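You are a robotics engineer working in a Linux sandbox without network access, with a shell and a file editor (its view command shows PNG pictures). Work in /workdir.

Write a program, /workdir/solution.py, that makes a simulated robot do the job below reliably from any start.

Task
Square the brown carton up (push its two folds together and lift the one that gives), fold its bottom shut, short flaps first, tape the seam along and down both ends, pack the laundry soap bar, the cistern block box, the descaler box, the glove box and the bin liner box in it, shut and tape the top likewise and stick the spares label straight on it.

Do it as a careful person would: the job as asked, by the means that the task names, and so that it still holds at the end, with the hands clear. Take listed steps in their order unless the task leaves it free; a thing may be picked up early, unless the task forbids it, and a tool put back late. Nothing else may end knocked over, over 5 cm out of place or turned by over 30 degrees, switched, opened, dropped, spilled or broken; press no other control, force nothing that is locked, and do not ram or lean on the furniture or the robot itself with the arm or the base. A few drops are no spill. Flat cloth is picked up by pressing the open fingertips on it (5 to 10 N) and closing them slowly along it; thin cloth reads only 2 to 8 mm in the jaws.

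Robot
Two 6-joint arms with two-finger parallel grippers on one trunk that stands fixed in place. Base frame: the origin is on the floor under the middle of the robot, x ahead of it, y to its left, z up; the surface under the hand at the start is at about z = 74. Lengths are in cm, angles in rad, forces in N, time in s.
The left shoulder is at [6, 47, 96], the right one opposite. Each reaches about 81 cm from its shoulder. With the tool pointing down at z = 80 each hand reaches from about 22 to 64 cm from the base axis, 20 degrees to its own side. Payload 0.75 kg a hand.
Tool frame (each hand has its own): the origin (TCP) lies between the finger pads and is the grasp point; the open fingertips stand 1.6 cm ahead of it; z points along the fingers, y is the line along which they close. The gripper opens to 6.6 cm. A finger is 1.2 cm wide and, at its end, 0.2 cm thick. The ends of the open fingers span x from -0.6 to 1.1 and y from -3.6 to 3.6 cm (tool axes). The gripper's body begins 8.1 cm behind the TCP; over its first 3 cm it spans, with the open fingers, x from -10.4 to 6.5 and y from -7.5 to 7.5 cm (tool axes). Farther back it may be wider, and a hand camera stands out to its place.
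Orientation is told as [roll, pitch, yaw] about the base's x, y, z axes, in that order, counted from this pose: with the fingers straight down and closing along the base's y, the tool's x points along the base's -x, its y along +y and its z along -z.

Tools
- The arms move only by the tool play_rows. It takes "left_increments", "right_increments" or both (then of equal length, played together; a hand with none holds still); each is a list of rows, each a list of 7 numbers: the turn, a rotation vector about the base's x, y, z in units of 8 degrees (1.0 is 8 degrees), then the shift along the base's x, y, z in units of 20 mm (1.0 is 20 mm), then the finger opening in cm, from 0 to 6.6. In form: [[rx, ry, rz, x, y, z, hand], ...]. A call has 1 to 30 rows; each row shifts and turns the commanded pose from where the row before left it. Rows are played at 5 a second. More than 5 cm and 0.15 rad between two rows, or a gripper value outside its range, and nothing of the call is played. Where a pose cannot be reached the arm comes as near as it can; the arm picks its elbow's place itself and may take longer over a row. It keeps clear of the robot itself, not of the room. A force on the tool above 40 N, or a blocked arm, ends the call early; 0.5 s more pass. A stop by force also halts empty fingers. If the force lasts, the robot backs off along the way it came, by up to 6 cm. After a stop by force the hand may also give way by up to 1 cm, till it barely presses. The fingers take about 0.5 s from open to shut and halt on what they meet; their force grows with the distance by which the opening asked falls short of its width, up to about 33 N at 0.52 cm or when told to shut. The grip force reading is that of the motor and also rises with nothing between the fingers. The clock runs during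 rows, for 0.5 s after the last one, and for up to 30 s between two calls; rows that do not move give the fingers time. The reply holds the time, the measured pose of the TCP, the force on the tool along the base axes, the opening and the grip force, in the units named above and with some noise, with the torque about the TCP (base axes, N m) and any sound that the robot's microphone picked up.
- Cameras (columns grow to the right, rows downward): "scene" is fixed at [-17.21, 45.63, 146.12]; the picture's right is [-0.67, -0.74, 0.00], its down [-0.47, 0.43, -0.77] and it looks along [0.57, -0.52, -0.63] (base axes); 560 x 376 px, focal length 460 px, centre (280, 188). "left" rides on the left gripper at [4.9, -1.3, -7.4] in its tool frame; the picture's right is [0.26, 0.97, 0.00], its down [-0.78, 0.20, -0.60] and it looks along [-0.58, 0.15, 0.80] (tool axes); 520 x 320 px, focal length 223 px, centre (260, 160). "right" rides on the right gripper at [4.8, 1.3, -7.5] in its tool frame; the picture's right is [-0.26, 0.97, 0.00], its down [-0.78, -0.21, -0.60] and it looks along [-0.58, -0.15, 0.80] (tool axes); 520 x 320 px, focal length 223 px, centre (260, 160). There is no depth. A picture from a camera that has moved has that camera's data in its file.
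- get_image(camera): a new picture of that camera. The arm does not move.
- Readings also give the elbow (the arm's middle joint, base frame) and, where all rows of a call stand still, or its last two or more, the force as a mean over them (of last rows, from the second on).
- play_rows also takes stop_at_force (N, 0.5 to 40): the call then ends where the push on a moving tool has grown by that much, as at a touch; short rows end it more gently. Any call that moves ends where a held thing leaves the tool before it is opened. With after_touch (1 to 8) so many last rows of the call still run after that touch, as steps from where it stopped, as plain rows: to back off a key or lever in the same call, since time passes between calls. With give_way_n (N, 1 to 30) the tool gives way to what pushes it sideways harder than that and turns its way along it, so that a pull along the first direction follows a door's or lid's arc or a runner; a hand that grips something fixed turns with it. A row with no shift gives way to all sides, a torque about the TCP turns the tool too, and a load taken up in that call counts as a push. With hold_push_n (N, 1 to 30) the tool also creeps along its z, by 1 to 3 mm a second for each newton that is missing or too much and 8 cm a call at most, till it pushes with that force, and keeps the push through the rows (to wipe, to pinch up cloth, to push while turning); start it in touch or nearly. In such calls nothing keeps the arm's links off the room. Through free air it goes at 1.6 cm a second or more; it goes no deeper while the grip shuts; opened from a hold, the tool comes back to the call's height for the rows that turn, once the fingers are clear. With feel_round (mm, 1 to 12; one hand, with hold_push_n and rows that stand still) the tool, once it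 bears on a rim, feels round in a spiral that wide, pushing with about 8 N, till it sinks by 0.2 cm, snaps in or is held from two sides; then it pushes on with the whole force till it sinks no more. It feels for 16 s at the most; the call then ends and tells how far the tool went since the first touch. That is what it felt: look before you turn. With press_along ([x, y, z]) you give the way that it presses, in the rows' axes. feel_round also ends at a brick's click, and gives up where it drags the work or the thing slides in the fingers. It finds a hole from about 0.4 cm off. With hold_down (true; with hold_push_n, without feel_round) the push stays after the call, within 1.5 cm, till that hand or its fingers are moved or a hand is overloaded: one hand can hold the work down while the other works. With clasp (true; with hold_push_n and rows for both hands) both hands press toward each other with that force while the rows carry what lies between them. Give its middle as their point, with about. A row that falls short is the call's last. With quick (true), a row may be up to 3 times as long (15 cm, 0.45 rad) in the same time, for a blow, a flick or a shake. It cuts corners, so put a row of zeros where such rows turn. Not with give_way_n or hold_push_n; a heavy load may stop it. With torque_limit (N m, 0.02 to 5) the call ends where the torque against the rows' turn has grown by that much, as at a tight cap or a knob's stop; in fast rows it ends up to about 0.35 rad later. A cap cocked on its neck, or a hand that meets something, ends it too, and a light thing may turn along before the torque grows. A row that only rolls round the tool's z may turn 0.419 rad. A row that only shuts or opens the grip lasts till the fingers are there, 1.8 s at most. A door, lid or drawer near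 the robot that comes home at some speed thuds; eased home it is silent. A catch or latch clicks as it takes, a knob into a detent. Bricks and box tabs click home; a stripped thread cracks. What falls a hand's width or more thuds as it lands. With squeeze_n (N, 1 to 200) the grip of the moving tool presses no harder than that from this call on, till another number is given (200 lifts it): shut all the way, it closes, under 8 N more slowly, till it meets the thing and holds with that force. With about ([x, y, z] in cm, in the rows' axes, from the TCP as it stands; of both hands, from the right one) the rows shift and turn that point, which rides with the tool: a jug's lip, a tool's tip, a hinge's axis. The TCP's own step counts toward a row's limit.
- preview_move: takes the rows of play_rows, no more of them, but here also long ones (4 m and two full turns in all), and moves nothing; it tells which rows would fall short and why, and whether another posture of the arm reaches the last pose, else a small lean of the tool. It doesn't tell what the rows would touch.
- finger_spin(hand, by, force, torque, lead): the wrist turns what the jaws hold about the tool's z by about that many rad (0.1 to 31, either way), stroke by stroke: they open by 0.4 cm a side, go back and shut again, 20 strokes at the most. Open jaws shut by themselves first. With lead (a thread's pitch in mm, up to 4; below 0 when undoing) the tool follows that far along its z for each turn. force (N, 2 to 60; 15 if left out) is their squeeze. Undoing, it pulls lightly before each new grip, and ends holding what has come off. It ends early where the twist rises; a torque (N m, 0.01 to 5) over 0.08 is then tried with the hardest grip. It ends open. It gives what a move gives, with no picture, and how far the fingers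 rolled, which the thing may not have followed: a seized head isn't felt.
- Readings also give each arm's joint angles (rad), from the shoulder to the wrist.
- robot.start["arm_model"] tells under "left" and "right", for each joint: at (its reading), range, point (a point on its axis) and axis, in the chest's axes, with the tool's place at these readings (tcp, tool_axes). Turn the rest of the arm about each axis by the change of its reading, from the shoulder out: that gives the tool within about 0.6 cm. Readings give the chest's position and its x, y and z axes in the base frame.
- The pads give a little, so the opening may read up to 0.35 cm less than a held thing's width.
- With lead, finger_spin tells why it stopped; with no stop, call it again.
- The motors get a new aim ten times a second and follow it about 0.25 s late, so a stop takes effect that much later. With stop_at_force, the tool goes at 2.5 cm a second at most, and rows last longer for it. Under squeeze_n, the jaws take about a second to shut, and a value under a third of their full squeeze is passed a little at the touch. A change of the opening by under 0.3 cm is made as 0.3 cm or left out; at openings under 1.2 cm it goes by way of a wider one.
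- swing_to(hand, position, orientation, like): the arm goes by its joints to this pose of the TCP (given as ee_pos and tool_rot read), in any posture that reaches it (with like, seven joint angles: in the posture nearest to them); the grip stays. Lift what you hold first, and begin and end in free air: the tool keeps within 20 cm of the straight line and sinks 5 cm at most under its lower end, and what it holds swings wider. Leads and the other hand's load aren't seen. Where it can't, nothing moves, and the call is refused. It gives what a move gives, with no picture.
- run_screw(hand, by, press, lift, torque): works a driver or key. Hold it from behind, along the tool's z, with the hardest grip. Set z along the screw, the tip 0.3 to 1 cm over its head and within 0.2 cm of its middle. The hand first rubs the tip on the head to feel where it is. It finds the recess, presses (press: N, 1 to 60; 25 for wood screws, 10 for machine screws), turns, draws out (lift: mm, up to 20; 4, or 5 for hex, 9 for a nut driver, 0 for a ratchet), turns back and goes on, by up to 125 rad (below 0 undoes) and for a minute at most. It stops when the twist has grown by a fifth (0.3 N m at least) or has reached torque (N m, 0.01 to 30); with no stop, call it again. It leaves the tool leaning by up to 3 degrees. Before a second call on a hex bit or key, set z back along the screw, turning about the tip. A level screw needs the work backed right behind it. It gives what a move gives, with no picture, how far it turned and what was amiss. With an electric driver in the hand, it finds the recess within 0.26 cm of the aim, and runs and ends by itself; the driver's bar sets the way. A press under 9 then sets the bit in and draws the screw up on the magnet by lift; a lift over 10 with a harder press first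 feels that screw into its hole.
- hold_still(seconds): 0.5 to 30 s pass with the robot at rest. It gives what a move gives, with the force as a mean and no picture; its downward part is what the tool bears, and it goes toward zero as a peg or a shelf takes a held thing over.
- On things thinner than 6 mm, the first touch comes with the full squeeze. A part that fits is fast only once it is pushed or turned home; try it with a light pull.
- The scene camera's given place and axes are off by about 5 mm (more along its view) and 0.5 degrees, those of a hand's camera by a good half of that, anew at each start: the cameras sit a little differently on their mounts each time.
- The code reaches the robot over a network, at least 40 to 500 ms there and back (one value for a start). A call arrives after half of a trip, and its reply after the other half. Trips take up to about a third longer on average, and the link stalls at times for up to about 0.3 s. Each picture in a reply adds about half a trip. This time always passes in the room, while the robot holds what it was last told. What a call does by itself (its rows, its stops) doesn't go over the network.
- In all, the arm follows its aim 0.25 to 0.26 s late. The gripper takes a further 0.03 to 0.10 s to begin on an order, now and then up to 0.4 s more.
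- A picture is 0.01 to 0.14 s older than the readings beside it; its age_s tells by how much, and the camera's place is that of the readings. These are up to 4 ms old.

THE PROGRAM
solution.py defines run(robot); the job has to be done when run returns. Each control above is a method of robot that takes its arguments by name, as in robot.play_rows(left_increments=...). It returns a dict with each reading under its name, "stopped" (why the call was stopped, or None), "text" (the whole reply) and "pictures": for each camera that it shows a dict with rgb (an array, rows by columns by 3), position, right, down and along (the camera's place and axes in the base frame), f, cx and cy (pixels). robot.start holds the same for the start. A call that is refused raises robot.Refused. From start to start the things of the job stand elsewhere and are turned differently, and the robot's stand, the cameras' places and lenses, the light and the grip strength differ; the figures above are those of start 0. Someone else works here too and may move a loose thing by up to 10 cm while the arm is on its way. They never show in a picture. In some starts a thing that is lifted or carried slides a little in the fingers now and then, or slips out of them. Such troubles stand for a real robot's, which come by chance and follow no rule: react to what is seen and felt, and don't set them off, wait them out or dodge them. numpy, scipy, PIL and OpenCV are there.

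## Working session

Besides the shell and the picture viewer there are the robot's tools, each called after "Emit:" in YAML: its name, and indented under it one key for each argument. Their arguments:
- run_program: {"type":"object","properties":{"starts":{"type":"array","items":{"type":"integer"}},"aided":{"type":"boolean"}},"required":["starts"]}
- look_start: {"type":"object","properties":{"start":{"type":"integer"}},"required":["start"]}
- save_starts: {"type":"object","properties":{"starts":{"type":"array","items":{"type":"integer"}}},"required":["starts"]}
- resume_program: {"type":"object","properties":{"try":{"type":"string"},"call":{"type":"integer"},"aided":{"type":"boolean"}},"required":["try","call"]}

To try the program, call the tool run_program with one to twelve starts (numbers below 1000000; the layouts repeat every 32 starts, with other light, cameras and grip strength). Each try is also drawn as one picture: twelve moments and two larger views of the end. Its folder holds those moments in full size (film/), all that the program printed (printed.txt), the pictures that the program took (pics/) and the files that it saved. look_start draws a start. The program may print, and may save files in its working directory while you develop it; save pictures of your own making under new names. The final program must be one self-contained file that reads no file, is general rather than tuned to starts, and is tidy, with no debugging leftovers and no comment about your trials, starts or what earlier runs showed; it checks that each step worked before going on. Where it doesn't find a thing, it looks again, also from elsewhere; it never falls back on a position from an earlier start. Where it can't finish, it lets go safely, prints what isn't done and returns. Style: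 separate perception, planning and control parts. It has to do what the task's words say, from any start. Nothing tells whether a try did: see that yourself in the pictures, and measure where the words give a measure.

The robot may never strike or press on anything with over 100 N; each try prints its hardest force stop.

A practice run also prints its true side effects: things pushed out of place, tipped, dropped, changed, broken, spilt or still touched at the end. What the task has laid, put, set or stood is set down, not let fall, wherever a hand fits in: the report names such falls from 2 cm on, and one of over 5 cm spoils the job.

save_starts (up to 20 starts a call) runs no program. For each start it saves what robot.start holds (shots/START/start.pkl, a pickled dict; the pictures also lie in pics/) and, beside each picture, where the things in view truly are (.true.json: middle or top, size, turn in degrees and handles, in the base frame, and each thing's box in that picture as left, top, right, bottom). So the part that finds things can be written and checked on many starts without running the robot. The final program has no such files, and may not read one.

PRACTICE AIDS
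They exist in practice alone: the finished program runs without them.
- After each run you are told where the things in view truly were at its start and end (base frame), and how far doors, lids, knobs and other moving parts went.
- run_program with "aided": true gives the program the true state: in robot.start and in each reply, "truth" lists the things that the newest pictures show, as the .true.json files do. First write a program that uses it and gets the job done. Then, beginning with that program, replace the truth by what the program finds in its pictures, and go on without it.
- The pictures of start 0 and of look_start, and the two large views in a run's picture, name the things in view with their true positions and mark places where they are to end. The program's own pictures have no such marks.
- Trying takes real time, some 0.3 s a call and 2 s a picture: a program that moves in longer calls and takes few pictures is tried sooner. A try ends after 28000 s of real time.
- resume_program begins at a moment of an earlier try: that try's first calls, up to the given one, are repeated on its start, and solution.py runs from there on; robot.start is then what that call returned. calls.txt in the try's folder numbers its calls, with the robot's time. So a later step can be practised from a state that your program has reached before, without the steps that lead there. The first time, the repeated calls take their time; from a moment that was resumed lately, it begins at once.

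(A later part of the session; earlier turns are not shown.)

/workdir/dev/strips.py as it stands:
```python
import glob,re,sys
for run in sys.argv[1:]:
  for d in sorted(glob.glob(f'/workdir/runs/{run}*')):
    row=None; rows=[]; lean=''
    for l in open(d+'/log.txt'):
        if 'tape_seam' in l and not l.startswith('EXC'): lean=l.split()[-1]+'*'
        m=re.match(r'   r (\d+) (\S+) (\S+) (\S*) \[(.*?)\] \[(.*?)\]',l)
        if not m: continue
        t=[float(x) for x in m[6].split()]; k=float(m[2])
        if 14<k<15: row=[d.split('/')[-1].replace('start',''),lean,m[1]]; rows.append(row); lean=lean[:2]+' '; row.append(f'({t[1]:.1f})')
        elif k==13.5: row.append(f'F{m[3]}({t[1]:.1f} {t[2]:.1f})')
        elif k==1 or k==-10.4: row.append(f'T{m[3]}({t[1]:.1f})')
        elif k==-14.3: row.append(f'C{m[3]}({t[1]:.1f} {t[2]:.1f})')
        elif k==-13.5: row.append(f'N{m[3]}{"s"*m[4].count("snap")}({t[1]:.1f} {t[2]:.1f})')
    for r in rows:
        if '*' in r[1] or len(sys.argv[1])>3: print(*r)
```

Emit:
run_program:
  starts: [100,101,102,103,104,105,106,107,108,109,110,111]
  aided: true

```text
start 100: the program ran to its end; ended at 2185 s after 786 calls; force stops 0; side effects: none; picture: runs/151_start100/film.png
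truly, at the start (base frame, cm): laundry soap bar middle [28.4, 20.2, 75.7], turned -20.0 degrees; brown carton inside top [37.7, -2.8, 82.8], turned -107.0 degrees; cistern block box middle [41.0, 40.5, 75.5], turned 108.0 degrees; descaler box middle [29.3, 35.8, 75.8], turned -134.0 degrees; glove box middle [29.7, -37.7, 75.9], turned -2.0 degrees; bin liner box middle [46.1, -38.2, 76.0], turned -12.0 degrees; spares label middle [43.8, 20.8, 81.5], turned -93.0 degrees; brown carton back bottom flap middle [27.9, -17.5, 75.2], turned to 0.0 degrees (shut 90.0, open 0.0); brown carton back wall middle [37.1, -20.4, 75.2], turned to 178.0 degrees (shut 90.0, open 0.0); brown carton right bottom flap middle [27.2, -21.0, 74.5], turned to -0.0 degrees (shut 90.0, open 0.0); brown carton right wall middle [36.0, -23.8, 74.5], turned to 2.0 degrees (shut 90.0, open 0.0); brown carton front bottom flap middle [33.0, -1.3, 74.2], turned to 0.0 degrees (shut 90.0, open 0.0); brown carton left bottom flap middle [34.4, 1.9, 74.9], turned to 0.0 degrees (shut 90.0, open 0.0); brown carton left wall middle [43.2, -0.8, 74.9], turned to 2.0 degrees (shut 90.0, open 0.0); brown carton back top flap middle [46.3, -23.3, 75.2], turned to 0.0 degrees (shut 90.0, open 0.0); brown carton front top flap middle [51.4, -7.1, 74.2], turned to 0.0 degrees (shut 90.0, open 0.0)
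truly, at the end (base frame, cm): brown carton middle [39.9, 2.3, 79.5], turned -3.0 degrees; spares label middle [40.2, -3.5, 85.0], turned -91.0 degrees; red tape gun middle [48.9, -52.8, 76.9], turned -11.0 degrees; label feeder middle [46.4, 20.6, 77.7], turned -93.0 degrees; brown carton back wall middle [39.6, -15.1, 79.5], turned to 92.3 degrees (shut 90.0, open 0.0); brown carton back top flap middle [39.9, -10.8, 84.8], turned to 90.1 degrees (shut 90.0, open 0.0); brown carton left top flap middle [31.9, -5.8, 84.4], turned to 89.8 degrees (shut 90.0, open 0.0)
truly, parts that move: brown carton back bottom flap turns from 90 (shut) to 0 (open) degrees: 0 at the start, -2.3 to 90.3 on the way, 90 at the end; brown carton back wall turns from 90 (shut) to 0 (open) degrees: 178 at the start, 45 to 178 on the way, 92.3 at the end; brown carton right bottom flap turns from 90 (shut) to 0 (open) degrees: -0 at the start, -0 to 134.9 on the way, 89.7 at the end; brown carton right wall turns from 90 (shut) to 0 (open) degrees: 2 at the start, 2 to 135 on the way, 87.7 at the end; brown carton front bottom flap turns from 90 (shut) to 0 (open) degrees: 0 at the start, 0 to 90.3 on the way, 89.5 at the end; brown carton left bottom flap turns from 90 (shut) to 0 (open) degrees: 0 at the start, 0 to 139.4 on the way, 89.7 at the end; brown carton left wall turns from 90 (shut) to 0 (open) degrees: 2 at the start, 2 to 135 on the way, 87.7 at the end; brown carton back top flap turns from 90 (shut) to 0 (open) degrees: 0 at the start, -1.6 to 90.3 on the way, 90.1 at the end

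start 101: the program ran to its end; ended at 3166 s after 1154 calls; force stops 1, the hardest at 40 N; side effects: none; picture: runs/151_start101/film.png
truly, at the start (base frame, cm): brown carton middle [39.0, 8.6, 74.2], turned -94.0 degrees; laundry soap bar middle [37.9, 29.2, 75.7], turned -54.0 degrees; brown carton inside top [34.3, 8.9, 82.8], turned -94.0 degrees; cistern block box middle [34.4, 43.8, 75.5], turned 100.0 degrees; descaler box middle [51.8, 50.2, 75.8], turned -159.0 degrees; glove box middle [36.4, -30.1, 75.9], turned -22.0 degrees; bin liner box middle [50.3, -24.5, 76.0], turned 33.0 degrees; spares label middle [54.0, 34.2, 81.5], turned -86.0 degrees; label feeder middle [56.6, 34.4, 77.7], turned -86.0 degrees; brown carton back bottom flap middle [28.3, -7.7, 75.2], turned to 0.0 degrees (shut 90.0, open 0.0); brown carton back wall middle [37.9, -8.4, 75.2], turned to 178.0 degrees (shut 90.0, open 0.0); brown carton front bottom flap middle [29.4, 9.2, 74.2], turned to 0.0 degrees (shut 90.0, open 0.0); brown carton left bottom flap middle [30.0, 12.7, 74.9], turned to 0.0 degrees (shut 90.0, open 0.0); brown carton left wall middle [39.2, 12.1, 74.9], turned to 2.0 degrees (shut 90.0, open 0.0); brown carton back top flap middle [47.5, -9.0, 75.2], turned to 0.0 degrees (shut 90.0, open 0.0); brown carton left top flap middle [48.5, 11.5, 74.9], turned to 0.0 degrees (shut 90.0, open 0.0)
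truly, at the end (base frame, cm): brown carton middle [40.4, 1.8, 79.5], turned -1.0 degrees; spares label middle [40.3, -3.9, 85.1], turned -92.0 degrees; red tape gun middle [49.4, -44.7, 76.9], turned -2.0 degrees; label feeder middle [56.6, 34.4, 77.7], turned -86.0 degrees; brown carton back wall middle [40.7, -15.5, 79.5], turned to 92.3 degrees (shut 90.0, open 0.0); brown carton back top flap middle [40.8, -11.2, 84.9], turned to 88.9 degrees (shut 90.0, open 0.0); brown carton left top flap middle [32.7, -6.6, 84.4], turned to 89.7 degrees (shut 90.0, open 0.0)
truly, parts that move: brown carton back bottom flap turns from 90 (shut) to 0 (open) degrees: 0 at the start, -1.8 to 90.3 on the way, 90 at the end; brown carton back wall turns from 90 (shut) to 0 (open) degrees: 178 at the start, 45 to 178 on the way, 92.3 at the end; brown carton front bottom flap turns from 90 (shut) to 0 (open) degrees: 0 at the start, -0.1 to 90.3 on the way, 89.8 at the end; brown carton left bottom flap turns from 90 (shut) to 0 (open) degrees: 0 at the start, 0 to 131.3 on the way, 89.7 at the end; brown carton left wall turns from 90 (shut) to 0 (open) degrees: 2 at the start, 2 to 135 on the way, 87.7 at the end; brown carton back top flap turns from 90 (shut) to 0 (open) degrees: 0 at the start, -1.1 to 90.3 on the way, 88.9 at the end; brown carton left top flap turns from 90 (shut) to 0 (open) degrees: 0 at the start, -1.2 to 127.1 on the way, 89.7 at the end; brown carton front top flap turns from 90 (shut) to 0 (open) degrees: 0 at the start, -1.4 to 90.3 on the way, 89.9 at the end

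start 102: the program ran to its end; ended at 1933 s after 728 calls; force stops 0; side effects: none; picture: runs/151_start102/film.png
truly, at the start (base frame, cm): laundry soap bar middle [35.0, 15.5, 75.7], turned -2.0 degrees; brown carton inside top [38.8, -2.5, 82.8], turned -90.0 degrees; cistern block box middle [28.3, 35.7, 75.5], turned 93.0 degrees; descaler box middle [39.8, 39.2, 75.8], turned 147.0 degrees; glove box middle [35.0, -37.8, 75.9], turned 1.0 degrees; bin liner box middle [55.1, -39.1, 76.0], turned -2.0 degrees; spares label middle [52.0, 23.0, 81.5], turned -90.0 degrees; brown carton back bottom flap middle [33.9, -19.5, 75.2], turned to 0.0 degrees (shut 90.0, open 0.0); brown carton front bottom flap middle [33.9, -2.5, 74.2], turned to 0.0 degrees (shut 90.0, open 0.0); brown carton back wall middle [43.5, -19.5, 75.2], turned to 178.0 degrees (shut 90.0, open 0.0); brown carton left bottom flap middle [34.3, 1.0, 74.9], turned to 0.0 degrees (shut 90.0, open 0.0); brown carton left wall middle [43.5, 1.0, 74.9], turned to 2.0 degrees (shut 90.0, open 0.0); brown carton back top flap middle [53.1, -19.5, 75.2], turned to 0.0 degrees (shut 90.0, open 0.0); brown carton front top flap middle [53.1, -2.5, 74.2], turned to 0.0 degrees (shut 90.0, open 0.0); brown carton left top flap middle [52.7, 1.0, 74.9], turned to 0.0 degrees (shut 90.0, open 0.0); label feeder middle [54.6, 23.0, 77.7], turned -90.0 degrees
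truly, at the end (base frame, cm): brown carton middle [39.5, 2.3, 79.5], turned -1.0 degrees; spares label middle [40.3, -3.3, 85.0], turned -90.0 degrees; red tape gun middle [46.7, -50.7, 76.9], turned 18.0 degrees; brown carton back wall middle [39.6, -15.0, 79.5], turned to 92.1 degrees (shut 90.0, open 0.0); brown carton back top flap middle [39.7, -10.7, 84.8], turned to 90.1 degrees (shut 90.0, open 0.0); label feeder middle [54.6, 23.0, 77.7], turned -90.0 degrees; brown carton left top flap middle [31.7, -6.0, 84.4], turned to 89.9 degrees (shut 90.0, open 0.0)
truly, parts that move: brown carton back bottom flap turns from 90 (shut) to 0 (open) degrees: 0 at the start, -1 to 90.3 on the way, 90.1 at the end; brown carton front bottom flap turns from 90 (shut) to 0 (open) degrees: 0 at the start, -0.7 to 90.3 on the way, 90.2 at the end; brown carton back wall turns from 90 (shut) to 0 (open) degrees: 178 at the start, 45 to 178 on the way, 92.1 at the end; brown carton left bottom flap turns from 90 (shut) to 0 (open) degrees: 0 at the start, 0 to 138.6 on the way, 89.7 at the end; brown carton left wall turns from 90 (shut) to 0 (open) degrees: 2 at the start, 2 to 135 on the way, 87.9 at the end; brown carton back top flap turns from 90 (shut) to 0 (open) degrees: 0 at the start, -1.2 to 90.3 on the way, 90.1 at the end; brown carton front top flap turns from 90 (shut) to 0 (open) degrees: 0 at the start, -1.3 to 90.2 on the way, 90.2 at the end; brown carton left top flap turns from 90 (shut) to 0 (open) degrees: 0 at the start, -1.1 to 129.4 on the way, 89.9 at the end

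start 103: the program ran to its end; ended at 2089 s after 771 calls; force stops 0; side effects: none; picture: runs/151_start103/film.png
truly, at the start (base frame, cm): brown carton middle [36.4, -4.4, 74.2], turned -102.0 degrees; laundry soap bar middle [32.5, 15.1, 75.7], turned -89.0 degrees; brown carton inside top [31.7, -3.4, 82.8], turned -102.0 degrees; cistern block box middle [32.5, 24.4, 75.5], turned 5.0 degrees; descaler box middle [27.0, 34.9, 75.8], turned 3.0 degrees; glove box middle [30.3, -37.6, 75.9], turned 15.0 degrees; bin liner box middle [52.4, -35.3, 76.0], turned -13.0 degrees; spares label middle [47.4, 21.3, 81.5], turned -114.0 degrees; label feeder middle [49.7, 20.3, 77.7], turned -114.0 degrees; brown carton back wall middle [32.8, -21.0, 75.2], turned to 178.0 degrees (shut 90.0, open 0.0); brown carton back bottom flap middle [23.3, -19.0, 75.2], turned to 0.0 degrees (shut 90.0, open 0.0); brown carton left wall middle [37.1, -1.0, 74.9], turned to 2.0 degrees (shut 90.0, open 0.0); brown carton left bottom flap middle [28.1, 0.9, 74.9], turned to 0.0 degrees (shut 90.0, open 0.0); brown carton back top flap middle [42.2, -23.1, 75.2], turned to 0.0 degrees (shut 90.0, open 0.0); brown carton front bottom flap middle [26.9, -2.4, 74.2], turned to 0.0 degrees (shut 90.0, open 0.0); brown carton left top flap middle [46.1, -3.0, 74.9], turned to 0.0 degrees (shut 90.0, open 0.0)
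truly, at the end (base frame, cm): brown carton middle [40.1, 2.6, 79.5], turned -4.0 degrees; spares label middle [39.7, -3.2, 85.0], turned -93.0 degrees; red tape gun middle [40.0, -54.7, 76.9], turned 18.0 degrees; brown carton back wall middle [39.6, -14.7, 79.5], turned to 92.2 degrees (shut 90.0, open 0.0); brown carton back top flap middle [39.9, -10.4, 84.8], turned to 90.1 degrees (shut 90.0, open 0.0); label feeder middle [49.7, 20.3, 77.7], turned -114.0 degrees
truly, parts that move: brown carton back wall turns from 90 (shut) to 0 (open) degrees: 178 at the start, 45 to 178 on the way, 92.2 at the end; brown carton back bottom flap turns from 90 (shut) to 0 (open) degrees: 0 at the start, -2.5 to 90.3 on the way, 89.9 at the end; brown carton left wall turns from 90 (shut) to 0 (open) degrees: 2 at the start, 2 to 135 on the way, 87.8 at the end; brown carton left bottom flap turns from 90 (shut) to 0 (open) degrees: 0 at the start, 0 to 135.7 on the way, 89.7 at the end; brown carton back top flap turns from 90 (shut) to 0 (open) degrees: 0 at the start, -2.1 to 90.3 on the way, 90.1 at the end; brown carton front bottom flap turns from 90 (shut) to 0 (open) degrees: 0 at the start, 0 to 90.3 on the way, 89.9 at the end; brown carton left top flap turns from 90 (shut) to 0 (open) degrees: 0 at the start, -1 to 128.2 on the way, 90 at the end; brown carton front top flap turns from 90 (shut) to 0 (open) degrees: 0 at the start, -1.5 to 90.3 on the way, 90.2 at the end

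start 104: the program ran to its end; ended at 1908 s after 765 calls; force stops 0; side effects: none; picture: runs/151_start104/film.png
truly, at the start (base frame, cm): brown carton middle [30.9, -8.4, 74.2], turned -87.0 degrees; laundry soap bar middle [28.2, 11.0, 75.7], turned -3.0 degrees; brown carton inside top [26.2, -8.6, 82.8], turned -87.0 degrees; cistern block box middle [30.3, 23.2, 75.5], turned -144.0 degrees; descaler box middle [50.2, 34.2, 75.8], turned -35.0 degrees; glove box middle [35.3, -41.9, 75.9], turned 177.0 degrees; bin liner box middle [55.0, -29.4, 76.0], turned 117.0 degrees; spares label middle [52.1, 20.3, 81.5], turned -92.0 degrees; brown carton back top flap middle [41.4, -24.9, 75.2], turned to 0.0 degrees (shut 90.0, open 0.0); brown carton back wall middle [31.8, -25.4, 75.2], turned to 178.0 degrees (shut 90.0, open 0.0); brown carton back bottom flap middle [22.2, -25.8, 75.2], turned to 0.0 degrees (shut 90.0, open 0.0); brown carton front top flap middle [40.6, -7.9, 74.2], turned to 0.0 degrees (shut 90.0, open 0.0); carton leaflet middle [74.7, -22.0, 87.3], turned -88.0 degrees; brown carton left wall middle [30.8, -4.9, 74.9], turned to 2.0 degrees (shut 90.0, open 0.0); brown carton left bottom flap middle [21.5, -5.3, 74.9], turned to 0.0 degrees (shut 90.0, open 0.0); brown carton left top flap middle [40.0, -4.4, 74.9], turned to 0.0 degrees (shut 90.0, open 0.0)
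truly, at the end (base frame, cm): brown carton middle [39.3, 2.4, 79.5], turned -2.0 degrees; spares label middle [39.8, -3.5, 85.0], turned -92.0 degrees; red tape gun middle [44.1, -59.3, 76.9], turned 3.0 degrees; brown carton back wall middle [39.4, -15.0, 79.5], turned to 92.1 degrees (shut 90.0, open 0.0); brown carton back top flap middle [39.5, -10.6, 84.8], turned to 90.1 degrees (shut 90.0, open 0.0); brown carton left top flap middle [31.5, -5.9, 84.4], turned to 89.8 degrees (shut 90.0, open 0.0)
truly, parts that move: brown carton back top flap turns from 90 (shut) to 0 (open) degrees: 0 at the start, -1.4 to 90.3 on the way, 90.1 at the end; brown carton back wall turns from 90 (shut) to 0 (open) degrees: 178 at the start, 45 to 178 on the way, 92.1 at the end; brown carton back bottom flap turns from 90 (shut) to 0 (open) degrees: 0 at the start, -2.4 to 90.3 on the way, 90 at the end; brown carton front top flap turns from 90 (shut) to 0 (open) degrees: 0 at the start, -1.5 to 90 on the way, 89.9 at the end; brown carton left wall turns from 90 (shut) to 0 (open) degrees: 2 at the start, 2 to 135 on the way, 87.9 at the end; brown carton left bottom flap turns from 90 (shut) to 0 (open) degrees: 0 at the start, -0.1 to 136.5 on the way, 89.7 at the end; brown carton left top flap turns from 90 (shut) to 0 (open) degrees: 0 at the start, -0.4 to 126.6 on the way, 89.8 at the end; brown carton front bottom flap turns from 90 (shut) to 0 (open) degrees: 0 at the start, 0 to 90.3 on the way, 90 at the end

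start 105: the program ran to its end; ended at 2234 s after 802 calls; force stops 0; side effects: none; picture: runs/151_start105/film.png
truly, at the start (base frame, cm): brown carton middle [32.3, -5.3, 74.2], turned -70.0 degrees; laundry soap bar middle [26.5, 32.8, 75.7], turned 66.0 degrees; brown carton inside top [27.8, -6.9, 82.8], turned -70.0 degrees; cistern block box middle [51.0, 28.9, 75.5], turned 170.0 degrees; descaler box middle [37.9, 15.3, 75.8], turned 51.0 degrees; glove box middle [38.7, -39.5, 75.9], turned -1.0 degrees; bin liner box middle [55.1, -40.8, 76.0], turned -14.0 degrees; spares label middle [50.0, 12.9, 81.5], turned -88.0 degrees; brown carton left top flap middle [39.8, 1.1, 74.9], turned to 0.0 degrees (shut 90.0, open 0.0); brown carton left wall middle [31.1, -2.0, 74.9], turned to 2.0 degrees (shut 90.0, open 0.0); label feeder middle [52.6, 13.1, 77.7], turned -88.0 degrees; brown carton back wall middle [38.0, -21.3, 75.2], turned to 178.0 degrees (shut 90.0, open 0.0); brown carton front top flap middle [41.3, -2.1, 74.2], turned to 0.0 degrees (shut 90.0, open 0.0); brown carton back bottom flap middle [28.9, -24.6, 75.2], turned to 0.0 degrees (shut 90.0, open 0.0); brown carton back top flap middle [47.1, -18.1, 75.2], turned to 0.0 degrees (shut 90.0, open 0.0); brown carton left bottom flap middle [22.4, -5.1, 74.9], turned to 0.0 degrees (shut 90.0, open 0.0)
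truly, at the end (base frame, cm): brown carton middle [40.6, 1.6, 79.5], turned -3.0 degrees; spares label middle [40.2, -4.5, 85.0], turned -92.0 degrees; red tape gun middle [47.0, -63.6, 76.9], turned 1.0 degrees; brown carton back wall middle [40.5, -15.8, 79.5], turned to 92.3 degrees (shut 90.0, open 0.0); brown carton back top flap middle [40.7, -11.5, 84.8], turned to 90.2 degrees (shut 90.0, open 0.0); brown carton left top flap middle [32.7, -6.6, 84.4], turned to 90.0 degrees (shut 90.0, open 0.0)
truly, parts that move: brown carton left top flap turns from 90 (shut) to 0 (open) degrees: 0 at the start, -1 to 130.5 on the way, 90 at the end; brown carton left wall turns from 90 (shut) to 0 (open) degrees: 2 at the start, 2 to 135 on the way, 87.7 at the end; brown carton back wall turns from 90 (shut) to 0 (open) degrees: 178 at the start, 45 to 178 on the way, 92.3 at the end; brown carton front top flap turns from 90 (shut) to 0 (open) degrees: 0 at the start, -1.4 to 90.3 on the way, 90.3 at the end; brown carton back bottom flap turns from 90 (shut) to 0 (open) degrees: 0 at the start, -2.3 to 90.3 on the way, 90 at the end; brown carton back top flap turns from 90 (shut) to 0 (open) degrees: 0 at the start, -1.2 to 90.3 on the way, 90.2 at the end; brown carton left bottom flap turns from 90 (shut) to 0 (open) degrees: 0 at the start, 0 to 137.4 on the way, 89.7 at the end; brown carton front bottom flap turns from 90 (shut) to 0 (open) degrees: 0 at the start, 0 to 90.3 on the way, 90.1 at the end

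start 106: the program ran to its end; ended at 2041 s after 761 calls; force stops 0; side effects: none; picture: runs/151_start106/film.png
truly, at the start (base frame, cm): brown carton middle [38.3, -12.6, 74.2], turned -81.0 degrees; laundry soap bar middle [36.8, 33.6, 75.7], turned 66.0 degrees; brown carton inside top [33.6, -13.3, 82.8], turned -81.0 degrees; cistern block box middle [28.8, 13.2, 75.5], turned -10.0 degrees; descaler box middle [25.2, 26.7, 75.8], turned -92.0 degrees; glove box middle [28.2, -46.0, 75.9], turned 1.0 degrees; bin liner box middle [47.2, -48.7, 76.0], turned 1.0 degrees; spares label middle [44.1, 13.5, 81.5], turned -108.0 degrees; label feeder middle [46.5, 12.7, 77.7], turned -108.0 degrees; brown carton left wall middle [37.7, -9.1, 74.9], turned to 2.0 degrees (shut 90.0, open 0.0); brown carton back bottom flap middle [31.3, -30.8, 75.2], turned to 0.0 degrees (shut 90.0, open 0.0); brown carton back wall middle [40.9, -29.3, 75.2], turned to 178.0 degrees (shut 90.0, open 0.0); brown carton left bottom flap middle [28.6, -10.5, 74.9], turned to 0.0 degrees (shut 90.0, open 0.0); brown carton left top flap middle [46.9, -7.7, 74.9], turned to 0.0 degrees (shut 90.0, open 0.0); brown carton front bottom flap middle [28.7, -14.0, 74.2], turned to 0.0 degrees (shut 90.0, open 0.0); brown carton back top flap middle [50.4, -27.9, 75.2], turned to 0.0 degrees (shut 90.0, open 0.0)
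truly, at the end (base frame, cm): brown carton middle [38.9, 1.8, 79.5], turned -1.0 degrees; spares label middle [40.2, -3.7, 85.1], turned -90.0 degrees; red tape gun middle [44.7, -60.8, 76.9], turned 3.0 degrees; brown carton back wall middle [39.3, -15.5, 79.5], turned to 92.3 degrees (shut 90.0, open 0.0); brown carton back top flap middle [39.4, -11.2, 84.8], turned to 90.1 degrees (shut 90.0, open 0.0); brown carton left top flap middle [31.2, -6.6, 84.4], turned to 89.8 degrees (shut 90.0, open 0.0)
truly, parts that move: brown carton left wall turns from 90 (shut) to 0 (open) degrees: 2 at the start, 2 to 135 on the way, 87.7 at the end; brown carton back bottom flap turns from 90 (shut) to 0 (open) degrees: 0 at the start, -2.2 to 90.3 on the way, 90 at the end; brown carton back wall turns from 90 (shut) to 0 (open) degrees: 178 at the start, 45 to 178 on the way, 92.3 at the end; brown carton left bottom flap turns from 90 (shut) to 0 (open) degrees: 0 at the start, 0 to 134.8 on the way, 89.7 at the end; brown carton left top flap turns from 90 (shut) to 0 (open) degrees: 0 at the start, -1 to 127.4 on the way, 89.8 at the end; brown carton front bottom flap turns from 90 (shut) to 0 (open) degrees: 0 at the start, 0 to 90.3 on the way, 89.8 at the end; brown carton back top flap turns from 90 (shut) to 0 (open) degrees: 0 at the start, -1.9 to 90.3 on the way, 90.1 at the end; brown carton front top flap turns from 90 (shut) to 0 (open) degrees: 0 at the start, -1.4 to 89.9 on the way, 89.7 at the end

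start 107: the program ran to its end; ended at 2118 s after 741 calls; force stops 1, the hardest at 40 N; side effects: none; picture: runs/151_start107/film.png
truly, at the start (base frame, cm): brown carton middle [33.5, -2.5, 74.2], turned -90.0 degrees; laundry soap bar middle [38.3, 36.6, 75.7], turned -145.0 degrees; brown carton inside top [28.8, -2.5, 82.8], turned -90.0 degrees; cistern block box middle [28.0, 20.3, 75.5], turned 158.0 degrees; descaler box middle [23.7, 40.1, 75.8], turned 36.0 degrees; glove box middle [25.0, -37.8, 75.9], turned 1.0 degrees; bin liner box middle [40.8, -34.4, 76.0], turned -179.0 degrees; spares label middle [42.0, 23.0, 81.5], turned -90.0 degrees; label feeder middle [44.6, 23.0, 77.7], turned -90.0 degrees; brown carton left wall middle [33.5, 1.0, 74.9], turned to 2.0 degrees (shut 90.0, open 0.0); brown carton left top flap middle [42.7, 1.0, 74.9], turned to 0.0 degrees (shut 90.0, open 0.0); brown carton left bottom flap middle [24.3, 1.0, 74.9], turned to 0.0 degrees (shut 90.0, open 0.0); brown carton front top flap middle [43.1, -2.5, 74.2], turned to 0.0 degrees (shut 90.0, open 0.0); brown carton front bottom flap middle [23.9, -2.5, 74.2], turned to 0.0 degrees (shut 90.0, open 0.0); brown carton back bottom flap middle [23.9, -19.5, 75.2], turned to 0.0 degrees (shut 90.0, open 0.0); brown carton back wall middle [33.5, -19.5, 75.2], turned to 178.0 degrees (shut 90.0, open 0.0)
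truly, at the end (base frame, cm): brown carton middle [40.0, 2.3, 79.5], turned -3.0 degrees; spares label middle [40.3, -3.6, 85.0], turned -90.0 degrees; red tape gun middle [36.4, -50.9, 76.9], turned 21.0 degrees; label feeder middle [44.6, 23.0, 77.7], turned -90.0 degrees; brown carton back wall middle [39.7, -15.0, 79.5], turned to 92.3 degrees (shut 90.0, open 0.0); brown carton back top flap middle [39.9, -10.7, 84.8], turned to 90.1 degrees (shut 90.0, open 0.0); brown carton left top flap middle [32.0, -5.7, 84.4], turned to 89.9 degrees (shut 90.0, open 0.0)
truly, parts that move: brown carton left wall turns from 90 (shut) to 0 (open) degrees: 2 at the start, 2 to 135 on the way, 87.7 at the end; brown carton left top flap turns from 90 (shut) to 0 (open) degrees: 0 at the start, -0.6 to 128.2 on the way, 89.9 at the end; brown carton left bottom flap turns from 90 (shut) to 0 (open) degrees: 0 at the start, 0 to 132.5 on the way, 89.7 at the end; brown carton front top flap turns from 90 (shut) to 0 (open) degrees: 0 at the start, -1.4 to 90.3 on the way, 90.2 at the end; brown carton front bottom flap turns from 90 (shut) to 0 (open) degrees: 0 at the start, 0 to 90.3 on the way, 90 at the end; brown carton back bottom flap turns from 90 (shut) to 0 (open) degrees: 0 at the start, -0.8 to 90.3 on the way, 90 at the end; brown carton back wall turns from 90 (shut) to 0 (open) degrees: 178 at the start, 45 to 178 on the way, 92.3 at the end; brown carton back top flap turns from 90 (shut) to 0 (open) degrees: 0 at the start, -1.7 to 90.3 on the way, 90.1 at the end

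start 108: the program ran to its end; ended at 1954 s after 713 calls; force stops 0; side effects: none; picture: runs/151_start108/film.png
truly, at the start (base frame, cm): laundry soap bar middle [40.0, 9.5, 75.7], turned 0.0 degrees; brown carton inside top [35.7, -7.0, 82.8], turned -103.0 degrees; cistern block box middle [36.5, 18.9, 75.5], turned 25.0 degrees; descaler box middle [34.3, 32.4, 75.8], turned -139.0 degrees; glove box middle [30.3, -38.9, 75.9], turned -20.0 degrees; bin liner box middle [44.5, -43.5, 76.0], turned -1.0 degrees; spares label middle [51.5, 13.4, 81.5], turned -79.0 degrees; brown carton back bottom flap middle [27.1, -22.5, 75.2], turned to 0.0 degrees (shut 90.0, open 0.0); brown carton back wall middle [36.5, -24.6, 75.2], turned to 178.0 degrees (shut 90.0, open 0.0); brown carton front bottom flap middle [30.9, -5.9, 74.2], turned to 0.0 degrees (shut 90.0, open 0.0); brown carton left bottom flap middle [32.0, -2.6, 74.9], turned to 0.0 degrees (shut 90.0, open 0.0); brown carton left wall middle [41.0, -4.6, 74.9], turned to 2.0 degrees (shut 90.0, open 0.0); brown carton back top flap middle [45.9, -26.7, 75.2], turned to 0.0 degrees (shut 90.0, open 0.0); brown carton front top flap middle [49.7, -10.1, 74.2], turned to 0.0 degrees (shut 90.0, open 0.0); brown carton left top flap middle [50.0, -6.6, 74.9], turned to 0.0 degrees (shut 90.0, open 0.0); label feeder middle [54.0, 13.8, 77.7], turned -79.0 degrees
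truly, at the end (base frame, cm): brown carton middle [39.9, 2.1, 79.5], turned -3.0 degrees; spares label middle [40.4, -3.9, 85.0], turned -92.0 degrees; red tape gun middle [38.4, -57.9, 76.9], turned 13.0 degrees; brown carton back wall middle [39.8, -15.3, 79.5], turned to 92.2 degrees (shut 90.0, open 0.0); brown carton back top flap middle [40.0, -11.0, 84.8], turned to 90.1 degrees (shut 90.0, open 0.0); brown carton left top flap middle [32.0, -6.1, 84.4], turned to 89.8 degrees (shut 90.0, open 0.0)
truly, parts that move: brown carton back bottom flap turns from 90 (shut) to 0 (open) degrees: 0 at the start, -2.3 to 90.3 on the way, 90 at the end; brown carton back wall turns from 90 (shut) to 0 (open) degrees: 178 at the start, 45 to 178 on the way, 92.2 at the end; brown carton front bottom flap turns from 90 (shut) to 0 (open) degrees: 0 at the start, -0.8 to 90.3 on the way, 90.1 at the end; brown carton left bottom flap turns from 90 (shut) to 0 (open) degrees: 0 at the start, 0 to 133.6 on the way, 89.7 at the end; brown carton left wall turns from 90 (shut) to 0 (open) degrees: 2 at the start, 2 to 135 on the way, 87.8 at the end; brown carton back top flap turns from 90 (shut) to 0 (open) degrees: 0 at the start, -1.7 to 90.3 on the way, 90.1 at the end; brown carton front top flap turns from 90 (shut) to 0 (open) degrees: 0 at the start, -1.4 to 90.3 on the way, 90.1 at the end; brown carton left top flap turns from 90 (shut) to 0 (open) degrees: 0 at the start, -0.7 to 127.9 on the way, 89.8 at the end

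start 109: the program ran to its end; ended at 2085 s after 905 calls; force stops 0; side effects: sp carton back bottom is still touched; sp gun is still touched; sp carton front bottom is still touched; picture: runs/151_start109/film.png
truly, at the start (base frame, cm): brown carton middle [43.7, -0.1, 74.2], turned -95.0 degrees; laundry soap bar middle [50.8, 20.6, 75.7], turned -175.0 degrees; brown carton inside top [39.0, 0.3, 82.8], turned -95.0 degrees; cistern block box middle [53.3, 31.7, 75.5], turned 3.0 degrees; descaler box middle [41.0, 39.2, 75.8], turned 173.0 degrees; glove box middle [43.3, -32.2, 75.9], turned -3.0 degrees; bin liner box middle [58.6, -32.6, 76.0], turned 1.0 degrees; spares label middle [65.0, 26.9, 81.5], turned -97.0 degrees; brown carton back bottom flap middle [32.8, -16.2, 75.2], turned to 0.0 degrees (shut 90.0, open 0.0); brown carton back wall middle [42.4, -17.0, 75.2], turned to 178.0 degrees (shut 90.0, open 0.0); brown carton left bottom flap middle [34.8, 4.2, 74.9], turned to 0.0 degrees (shut 90.0, open 0.0); brown carton left wall middle [44.0, 3.4, 74.9], turned to 2.0 degrees (shut 90.0, open 0.0); brown carton front bottom flap middle [34.1, 0.7, 74.2], turned to 0.0 degrees (shut 90.0, open 0.0); brown carton left top flap middle [53.2, 2.7, 74.9], turned to 0.0 degrees (shut 90.0, open 0.0); brown carton back top flap middle [52.0, -17.8, 75.2], turned to 0.0 degrees (shut 90.0, open 0.0); brown carton front top flap middle [53.3, -0.8, 74.2], turned to 0.0 degrees (shut 90.0, open 0.0)
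truly, at the end (base frame, cm): brown carton middle [40.3, 0.9, 87.9], turned 164.0 degrees; laundry soap bar middle [50.8, 20.6, 75.7], turned -175.0 degrees; cistern block box middle [53.3, 31.7, 75.5], turned 3.0 degrees; descaler box middle [41.0, 39.2, 75.8], turned 173.0 degrees; glove box middle [43.5, -62.1, 75.9], turned -23.0 degrees; spares label middle [65.0, 26.9, 81.5], turned -97.0 degrees; brown carton right bottom flap middle [30.0, -5.3, 92.8], turned to 90.0 degrees (shut 90.0, open 0.0); brown carton back bottom flap middle [36.1, -11.5, 93.2], turned to 90.3 degrees (shut 90.0, open 0.0); brown carton front bottom flap middle [39.1, -3.2, 93.3], turned to 89.4 degrees (shut 90.0, open 0.0); brown carton right wall middle [25.9, -4.0, 87.9], turned to 88.0 degrees (shut 90.0, open 0.0); red tape gun middle [48.8, -44.3, 78.9], turned -21.0 degrees; brown carton back wall middle [34.9, -15.6, 87.9], turned to 92.0 degrees (shut 90.0, open 0.0); brown carton right top flap middle [25.9, -4.0, 78.7], turned to 0.0 degrees (shut 90.0, open 0.0); brown carton front top flap middle [40.2, 0.8, 78.3], turned to 1.0 degrees (shut 90.0, open 0.0)
truly, parts that move: brown carton back bottom flap turns from 90 (shut) to 0 (open) degrees: 0 at the start, -2.3 to 90.3 on the way, 90.3 at the end; brown carton back wall turns from 90 (shut) to 0 (open) degrees: 178 at the start, 45 to 178 on the way, 92 at the end; brown carton left bottom flap turns from 90 (shut) to 0 (open) degrees: 0 at the start, 0 to 139.5 on the way, 90 at the end; brown carton left wall turns from 90 (shut) to 0 (open) degrees: 2 at the start, 2 to 135 on the way, 88 at the end; brown carton front bottom flap turns from 90 (shut) to 0 (open) degrees: 0 at the start, 0 to 90.3 on the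 way, 89.4 at the end; brown carton left top flap turns from 90 (shut) to 0 (open) degrees: 0 at the start, 0 to 0 on the way, -0 at the end; brown carton back top flap turns from 90 (shut) to 0 (open) degrees: 0 at the start, -0.5 to 2.7 on the way, 0.8 at the end; brown carton front top flap turns from 90 (shut) to 0 (open) degrees: 0 at the start, 0 to 2.6 on the way, 1 at the end

start 110: the program ran to its end; ended at 1535 s after 540 calls; force stops 0; side effects: sp descaler was dropped, not set down; descaler box was let fall 6 cm into its place; picture: runs/151_start110/film.png
truly, at the start (base frame, cm): brown carton middle [45.1, -4.2, 74.2], turned -84.0 degrees; laundry soap bar middle [40.0, 16.4, 75.7], turned -21.0 degrees; brown carton inside top [40.4, -4.7, 82.8], turned -84.0 degrees; cistern block box middle [49.1, 40.6, 75.5], turned -62.0 degrees; descaler box middle [36.6, 42.1, 75.8], turned -1.0 degrees; glove box middle [41.3, -36.7, 75.9], turned 7.0 degrees; bin liner box middle [60.5, -37.4, 76.0], turned -8.0 degrees; spares label middle [51.8, 19.6, 81.5], turned -91.0 degrees; brown carton back bottom flap middle [37.1, -22.1, 75.2], turned to 0.0 degrees (shut 90.0, open 0.0); brown carton left bottom flap middle [35.5, -1.6, 74.9], turned to 0.0 degrees (shut 90.0, open 0.0); brown carton front bottom flap middle [35.5, -5.2, 74.2], turned to 0.0 degrees (shut 90.0, open 0.0); brown carton left wall middle [44.7, -0.7, 74.9], turned to 2.0 degrees (shut 90.0, open 0.0); brown carton back wall middle [46.7, -21.1, 75.2], turned to 178.0 degrees (shut 90.0, open 0.0); label feeder middle [54.4, 19.5, 77.7], turned -91.0 degrees; brown carton left top flap middle [53.9, 0.2, 74.9], turned to 0.0 degrees (shut 90.0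, open 0.0); brown carton back top flap middle [56.3, -20.2, 75.2], turned to 0.0 degrees (shut 90.0, open 0.0)
truly, at the end (base frame, cm): brown carton middle [35.8, 3.8, 79.5], turned -3.0 degrees; descaler box middle [34.9, 39.1, 75.8], turned 4.0 degrees; glove box middle [38.2, -41.9, 75.9], turned 9.0 degrees; bin liner box middle [60.5, -37.4, 76.0], turned -8.0 degrees; spares label middle [51.8, 19.6, 81.5], turned -91.0 degrees; red tape gun middle [49.6, -54.9, 76.9], turned 10.0 degrees; brown carton back top flap middle [35.5, -13.6, 89.1], turned to -1.3 degrees (shut 90.0, open 0.0); label feeder middle [54.4, 19.5, 77.7], turned -91.0 degrees; brown carton back wall middle [35.5, -13.5, 79.5], turned to 91.8 degrees (shut 90.0, open 0.0); brown carton front top flap middle [35.8, 3.8, 89.1], turned to 0.5 degrees (shut 90.0, open 0.0); brown carton left top flap middle [23.5, -4.3, 88.7], turned to 0.0 degrees (shut 90.0, open 0.0)
truly, parts that move: brown carton back bottom flap turns from 90 (shut) to 0 (open) degrees: 0 at the start, -1.7 to 90.3 on the way, 90.1 at the end; brown carton left bottom flap turns from 90 (shut) to 0 (open) degrees: 0 at the start, 0 to 134.9 on the way, 90 at the end; brown carton front bottom flap turns from 90 (shut) to 0 (open) degrees: 0 at the start, 0 to 90.3 on the way, 90.1 at the end; brown carton left wall turns from 90 (shut) to 0 (open) degrees: 2 at the start, 2 to 135 on the way, 88.2 at the end; brown carton back wall turns from 90 (shut) to 0 (open) degrees: 178 at the start, 45 to 178 on the way, 91.8 at the end; brown carton left top flap turns from 90 (shut) to 0 (open) degrees: 0 at the start, 0 to 0 on the way, 0 at the end; brown carton back top flap turns from 90 (shut) to 0 (open) degrees: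 0 at the start, -1.3 to 2.9 on the way, -1.3 at the end; brown carton front top flap turns from 90 (shut) to 0 (open) degrees: 0 at the start, 0 to 2.3 on the way, 0.5 at the end

start 111: the program ran to its end; ended at 688 s after 278 calls; force stops 0; side effects: sp carton back bottom is still touched; sp carton front bottom is still touched; picture: runs/151_start111/film.png
truly, at the start (base frame, cm): brown carton middle [41.7, -5.9, 74.2], turned -65.0 degrees; laundry soap bar middle [40.5, 34.4, 75.7], turned -8.0 degrees; brown carton inside top [37.5, -7.9, 82.8], turned -65.0 degrees; cistern block box middle [43.8, 17.5, 75.5], turned 105.0 degrees; descaler box middle [33.1, 15.8, 75.8], turned -149.0 degrees; glove box middle [34.5, -40.7, 75.9], turned -17.0 degrees; bin liner box middle [56.4, -38.0, 76.0], turned 28.0 degrees; spares label middle [57.6, 14.2, 81.5], turned -80.0 degrees; brown carton front bottom flap middle [33.0, -10.0, 74.2], turned to 0.0 degrees (shut 90.0, open 0.0); brown carton left bottom flap middle [31.9, -6.7, 74.9], turned to 0.0 degrees (shut 90.0, open 0.0); brown carton back bottom flap middle [40.3, -25.4, 75.2], turned to 0.0 degrees (shut 90.0, open 0.0); brown carton left wall middle [40.2, -2.8, 74.9], turned to 2.0 degrees (shut 90.0, open 0.0); brown carton back wall middle [49.0, -21.3, 75.2], turned to 178.0 degrees (shut 90.0, open 0.0); brown carton left top flap middle [48.6, 1.2, 74.9], turned to 0.0 degrees (shut 90.0, open 0.0); brown carton front top flap middle [50.4, -1.8, 74.2], turned to 0.0 degrees (shut 90.0, open 0.0); brown carton back top flap middle [57.7, -17.2, 75.2], turned to 0.0 degrees (shut 90.0, open 0.0)
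truly, at the end (base frame, cm): brown carton middle [34.4, 3.0, 87.9], turned 180.0 degrees; laundry soap bar middle [40.5, 34.4, 75.7], turned -8.0 degrees; brown carton inside top [34.3, -5.6, 92.6], turned 180.0 degrees; cistern block box middle [43.8, 17.5, 75.5], turned 105.0 degrees; glove box middle [34.5, -40.7, 75.9], turned -17.0 degrees; bin liner box middle [54.2, -43.9, 76.0], turned -27.0 degrees; spares label middle [57.6, 14.2, 81.5], turned -80.0 degrees; brown carton right bottom flap middle [26.1, -5.8, 92.8], turned to 89.7 degrees (shut 90.0, open 0.0); brown carton back bottom flap middle [33.7, -10.0, 93.3], turned to 89.2 degrees (shut 90.0, open 0.0); brown carton front bottom flap middle [34.4, -1.3, 93.3], turned to 88.6 degrees (shut 90.0, open 0.0); brown carton right wall middle [21.8, -5.6, 87.9], turned to 87.7 degrees (shut 90.0, open 0.0); brown carton back wall middle [33.7, -14.3, 87.9], turned to 92.3 degrees (shut 90.0, open 0.0); brown carton left bottom flap middle [41.9, -5.5, 92.8], turned to 89.7 degrees (shut 90.0, open 0.0); red tape gun middle [55.7, -21.4, 80.2], turned -169.0 degrees; brown carton right top flap middle [21.8, -5.6, 78.7], turned to -0.0 degrees (shut 90.0, open 0.0); brown carton left wall middle [46.2, -5.7, 87.9], turned to 87.7 degrees (shut 90.0, open 0.0)
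truly, parts that move: brown carton front bottom flap turns from 90 (shut) to 0 (open) degrees: 0 at the start, -1.1 to 90.3 on the way, 88.6 at the end; brown carton left bottom flap turns from 90 (shut) to 0 (open) degrees: 0 at the start, 0 to 136.8 on the way, 89.7 at the end; brown carton back bottom flap turns from 90 (shut) to 0 (open) degrees: 0 at the start, -2.4 to 90.3 on the way, 89.2 at the end; brown carton left wall turns from 90 (shut) to 0 (open) degrees: 2 at the start, 2 to 135 on the way, 87.7 at the end; brown carton back wall turns from 90 (shut) to 0 (open) degrees: 178 at the start, 45 to 178 on the way, 92.3 at the end; brown carton left top flap turns from 90 (shut) to 0 (open) degrees: 0 at the start, 0 to 0 on the way, 0 at the end; brown carton front top flap turns from 90 (shut) to 0 (open) degrees: 0 at the start, 0 to 2.8 on the way, 1.2 at the end; brown carton back top flap turns from 90 (shut) to 0 (open) degrees: 0 at the start, -0.6 to 3.6 on the way, 1.2 at the end
```

```bash
cd /workdir; dev/s 151 | cut -c1-160; python3 dev/strips.py 151 | cut -c1-200
```

```text
== 151_start100 782 2184.5
711/S18 g 724 label e(-0.1 -0.1 -2) -> e(-0.0 -0.3 -5)
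767/S20 DONE
== 151_start101 1150 3165.8
170/S5 g 229 tape gu e(-1.0 0.1 -1) -> e(-1.3 0.1 -1)
558/S16 h 643 (([1.7, 0. , 0.7]), -6)
 h 653 (([1.8, 0. , 0.5]), 3)
 h 667 (([2.7, 0. , 1. ]), -8)
 h 672 (([3.5, 0. , 1.2]), -9)
 h 682 (([3.6, 0. , 1.3]), -7)
 Trying again: the tape gun has slid in the fingers.
 h 698 (([2.7, 0. , 2.1]), -31)
 h 750 (([0.8, 0. , 0.8]), -1)
 h 762 (([1.6, 0. , 0.8]), -7)
 h 772 (([1.7, 0. , 0.4]), 5)
 h 786 (([2.7, 0. , 1.1]), -8)
 h 791 (([3.3, 0. , 1.1]), -9)
 h 801 (([3.4, 0. , 1.3]), -6)
 Trying again: the tape gun has slid in the fingers.
 h 817 (([2.8, 0. , 1.3]), -20)
 h 891 (([1.2, 0. , 0.2]), -3)
 h 897 (([1.2, 0. , 0.3]), -7)
 h 902 (([1.7, 0. , 0.6]), -8)
 h 912 (([1.9, 0. , 0.3]), -1)
 h 926 (([2.8, 0. , 0.9]), -12)
 h 933 (([2.9, 0. , 0.3]), -9)
 h 940 (([4.2, 0. , 0.6]), -7)
 Trying again: the tape gun has slid in the fingers.
 h 949 (([2.5, 0. , 1.7]), -40)
 ! 951 ['stopped in row 30 (right hand): passed its limit at 40 N']
 Trying again: a move ended early (stopped in row 30 (right hand): passed its limit at 40 N).
 h 956 (([3.7, 0. , 0.3]), -3)
1051/S17 h 1059 (([1.2, 0. , 0.3]), -1)
1079/S18 h 1105 (([-0.8,  0. , -0.7]), 0)
1135/S20 g 1145 tape gu e(-1.1 0.0 -0) -> e(-1.3 -0.0 -0)
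 DONE
== 151_start102 724 1932.9
52/S1 g 64 laundry e(-7.6 0.3 0) -> None
718/S20 DONE
== 151_start103 767 2089.1
691/S18 g 704 label e(0.3 -0.5 0) -> None
761/S20 DONE
== 151_start104 761 1907.6
699/S18 g 712 label e(0.2 -0.4 -0) -> e(0.1 -0.5 -5)
 ! 716 ["left hand out of reach, approached as far as the arm can: row 14 (row 14: the arm can't take that pose from this posture; short by 0.5 cm and 0.07 rad)
755/S20 DONE
== 151_start105 798 2234.0
402/S9 g 422 laundry e(-6.1 -5.9 -1) -> None
792/S20 DONE
== 151_start106 757 2041.0
751/S20 DONE
== 151_start107 741 2117.6
52/S1 ! 93 ['stopped in row 14 (left hand): passed its limit at 40 N']
 Trying again: a move ended early (stopped in row 14 (left hand): passed its limit at 40 N).
 ! 97 ['heard: thud']
 f 105 flat ca (33.9 -12.5 -87) e(0.3 -1.4 2)
735/S20 DONE
== 151_start108 709 1953.8
703/S20 DONE
== 151_start109 905 2085.3
169/S5 Trying again: the tape gun does not lie at its place.
 Trying again: the tape gun does not lie at its place.
 Trying again: the tape gun does not lie at its place.
 Trying again: the tape gun does not lie at its place.
 Trying again: the tape gun does not lie at its place.
 Trying again: the tape gun does not lie at its place.
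 Trying again: the tape gun does not lie at its place.
 Trying again: the tape gun does not lie at its place.
 Trying again: the tape gun does not lie at its place.
 Trying again: the tape gun does not lie at its place.
 Trying again: the tape gun does not lie at its place.
 ! 685 ['stopped in row 7 (right hand): the held thing left the tool']
 Trying again: a move ended early (stopped in row 7 (right hand): the held thing left the tool).
 none 735 tape gun 3
 f 763 tape gu (29.7 -39.2 173) e(-17.0 4.4 -167)
 g 765 tape gu e(-17.0 4.4 -167) -> None
 f 775 tape gu (45.6 -35.5 -58) e(-1.1 8.1 -38)
 g 778 tape gu e(-1.1 8.1 -38) -> None
 f 788 tape gu (30.2 -38.1 165) e(-16.5 5.5 -175)
 g 790 tape gu e(-16.5 5.5 -175) -> e(-16.3 5.3 -174)
 g 793 tape gu e(-16.3 5.3 -174) -> e(-16.3 5.7 -175)
 Trying again: the tape gun is not between the fingers.
 f 812 tape gu (45.8 -35.4 -59) e(-1.0 8.2 -39)
 g 815 tape gu e(-1.0 8.2 -39) -> None
 f 825 tape gu (30.2 -38.0 164) e(-16.6 5.6 -176)
 g 827 tape gu e(-16.6 5.6 -176) -> e(-16.5 5.5 -174)
 g 830 tape gu e(-16.5 5.5 -174) -> e(-16.4 6.0 -176)
 Trying again: the tape gun is not between the fingers.
 f 849 tape gu (46.0 -35.4 -59) e(-0.8 8.2 -38)
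 g 852 tape gu e(-0.8 8.2 -38) -> None
 f 862 tape gu (30.2 -37.8 164) e(-16.6 5.8 -175)
 g 864 tape gu e(-16.6 5.8 -175) -> e(-16.3 5.4 -173)
 g 867 tape gu e(-16.3 5.4 -173) -> e(-16.3 5.7 -173)
 Trying again: the tape gun is not between the fingers.
 f 886 tape gu (45.9 -35.5 -59) e(-0.8 8.2 -39)
 g 889 tape gu e(-0.8 8.2 -39) -> None
 f 899 tape gu (30.2 -38.3 165) e(-16.5 5.4 -175)
 g 901 tape gu e(-16.5 5.4 -175) -> e(-16.3 5.4 -174)
 g 904 tape gu e(-16.3 5.4 -174) -> e(-16.3 5.8 -175)
 EXC Setback('the tape gun is not between the fingers') [('shut_and_tape', 2164), ('tape_seam', 2301), ('take_gun', 2257), ('settle_gun', 2238), ('fetch_gun', 2
== 151_start110 540 1534.6
192/S5 ! 263 ['stopped in row 10 (right hand): the held thing left the tool']
 Trying again: a move ended early (stopped in row 10 (right hand): the held thing left the tool).
476/S11 ! 504 ['stopped in row 6 (left hand): the held thing left the tool']
 Trying again: the left arm is held up on its way.
 522 pack descale
 c 534 5 (35.5 -4.7 -3) sh3 [0 0 3 8] e[-0.2  0.2 -0. ] y-3.0 B lw88
 EXC Failure('the left arm finds no way to where it has to go') [('pack', 2038), ('put_in', 2028), ('pick', 1985), ('approach', 1959), ('travel', 1800)]
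== 151_start111 278 687.9
163/S5 ! 224 ['heard: thud', 'stopped in row 8 (right hand): the held thing left the tool']
 Trying again: the tape gun has slipped out of the fingers.
 f 241 tape gu (64.0 -21.2 -151) e(6.2 1.4 18)
 g 243 tape gu e(6.1 1.1 15) -> None
 f 248 tape gu (58.5 -17.1 43) e(0.4 3.5 -164)
 g 251 tape gu e(0.5 3.7 -150) -> None
 f 257 tape gu (56.8 -22.1 18) e(-1.2 -1.3 -175)
 g 259 tape gu e(-0.5 -1.2 -175) -> None
 f 264 tape gu (56.7 -22.2 17) e(-1.1 -1.3 -175)
 g 266 tape gu e(-0.4 -1.1 -175) -> None
 f 271 tape gu (56.8 -22.2 17) e(-1.1 -1.3 -175)
 g 273 tape gu e(-0.5 -1.2 -175) -> None
 f 278 tape gu (56.6 -22.3 15) e(-1.2 -1.2 -176)
 EXC Failure('the fingers do not get round the tape gun') [('shut_and_tape', 2164), ('tape_seam', 2301), ('take_gun', 2257), ('settle_gun', 2238), ('fetch_gun',
151_100 78* 278 (-0.0) F3(-0.5 -0.3) T5(-0.3) T5(-0.2) C0(-1.0 -0.5) N2(0.3 -5.5)
151_100 66* 658 (0.6) F3(0.7 -0.4) T4(0.1) T6(0.0) C0(-0.0 -0.3) N2(-0.2 -4.1)
151_101 78* 253 (-0.3) F3(-0.4 -0.8) T4(-0.5) T4(-0.8) C0(-1.5 -0.9) N2(0.4 -5.3)
151_101 66* 617 (-0.2) F2(0.2 -0.2) T4(-0.4) T6(0.0) C0(-0.3 -0.8) N0ss(-0.7 -4.9)
151_101 66* 737 (-0.2) F2(-0.2 -0.2) T4(0.1) T6(0.4) C0(0.3 -0.7) N0ss(0.0 -5.2)
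151_101 66* 888 (0.2) F2(0.4 0.1) T-1(1.9)
151_101 66* 1029 (-0.5) F2(0.1 -0.4) T4(-0.9) T6(-0.7) C0(-1.1 -1.0) N1s(0.9 -4.9)
151_102 78* 248 (0.2) F3(0.4 -0.4) T4(0.0) T6(0.2) C0(-0.3 -0.6) N3(1.1 -4.3)
151_102 66* 611 (0.4) F3(0.8 -0.5) T4(0.7) T6(0.9) C0(0.5 -0.5) N2(1.3 -3.8)
151_103 78* 264 (-0.2) F3(0.1 -0.4) T4(-0.2) T5(0.5) C0(-0.1 -1.1) N1(1.6 -4.0)
151_103 66* 642 (0.6) F3(0.7 -0.4) T4(0.5) T6(0.8) C0(0.2 -0.6) N3(-0.7 -4.0)
151_104 78* 280 (-0.8) F3(-0.8 -0.2) T4(-0.5) T6(0.3) C0(-0.3 -0.8) N2(0.5 -4.2)
151_104 66* 646 (0.4) F3(0.6 -0.3) T4(-0.3) T6(-0.1) C0(-0.1 -0.5) N3(-1.3 -3.9)
151_105 78* 313 (-0.4) F3(0.1 -0.4) T4(0.3) T5(0.7) C0(-0.2 -0.9) N3(0.9 -4.4)
151_105 66* 683 (0.3) F3(0.8 -0.5) T4(0.7) T6(0.7) C0(0.6 -0.7) N3(-0.1 -4.2)
151_106 78* 264 (0.1) F2(0.1 0.6) T5(-0.4) T6(-0.0) C0(-0.9 -0.7) N2(-0.3 -5.9)
151_106 66* 643 (0.2) F2(0.5 0.4) T5(-0.1) T6(-0.1) C0(-0.4 -0.4) N2(-0.7 -4.7)
151_107 78* 252 (-0.5) F3(-0.1 -0.4) T5(-0.2) T6(-0.1) C0(-0.7 -0.6) N2(0.2 -5.1)
151_107 66* 633 (0.4) F3(0.5 -0.5) T4(-0.3) T6(-0.1) C0(-0.2 -0.4) N3(0.1 -3.7)
151_108 78* 232 (-0.5) F3(-0.8 -0.8) T5(-0.1) T5(-0.1) C0(-0.9 -0.7) N2(-0.1 -4.8)
151_108 66* 596 (0.3) F3(0.2 -0.2) T5(-0.3) T6(0.0) C0(-0.2 -0.8) N3(-0.8 -4.5)
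151_110 78* 329 (1.1) F3(-0.0 0.2) T4(0.3) T6(0.8) C0(-0.3 -0.3) N1(2.0 -3.3)
```

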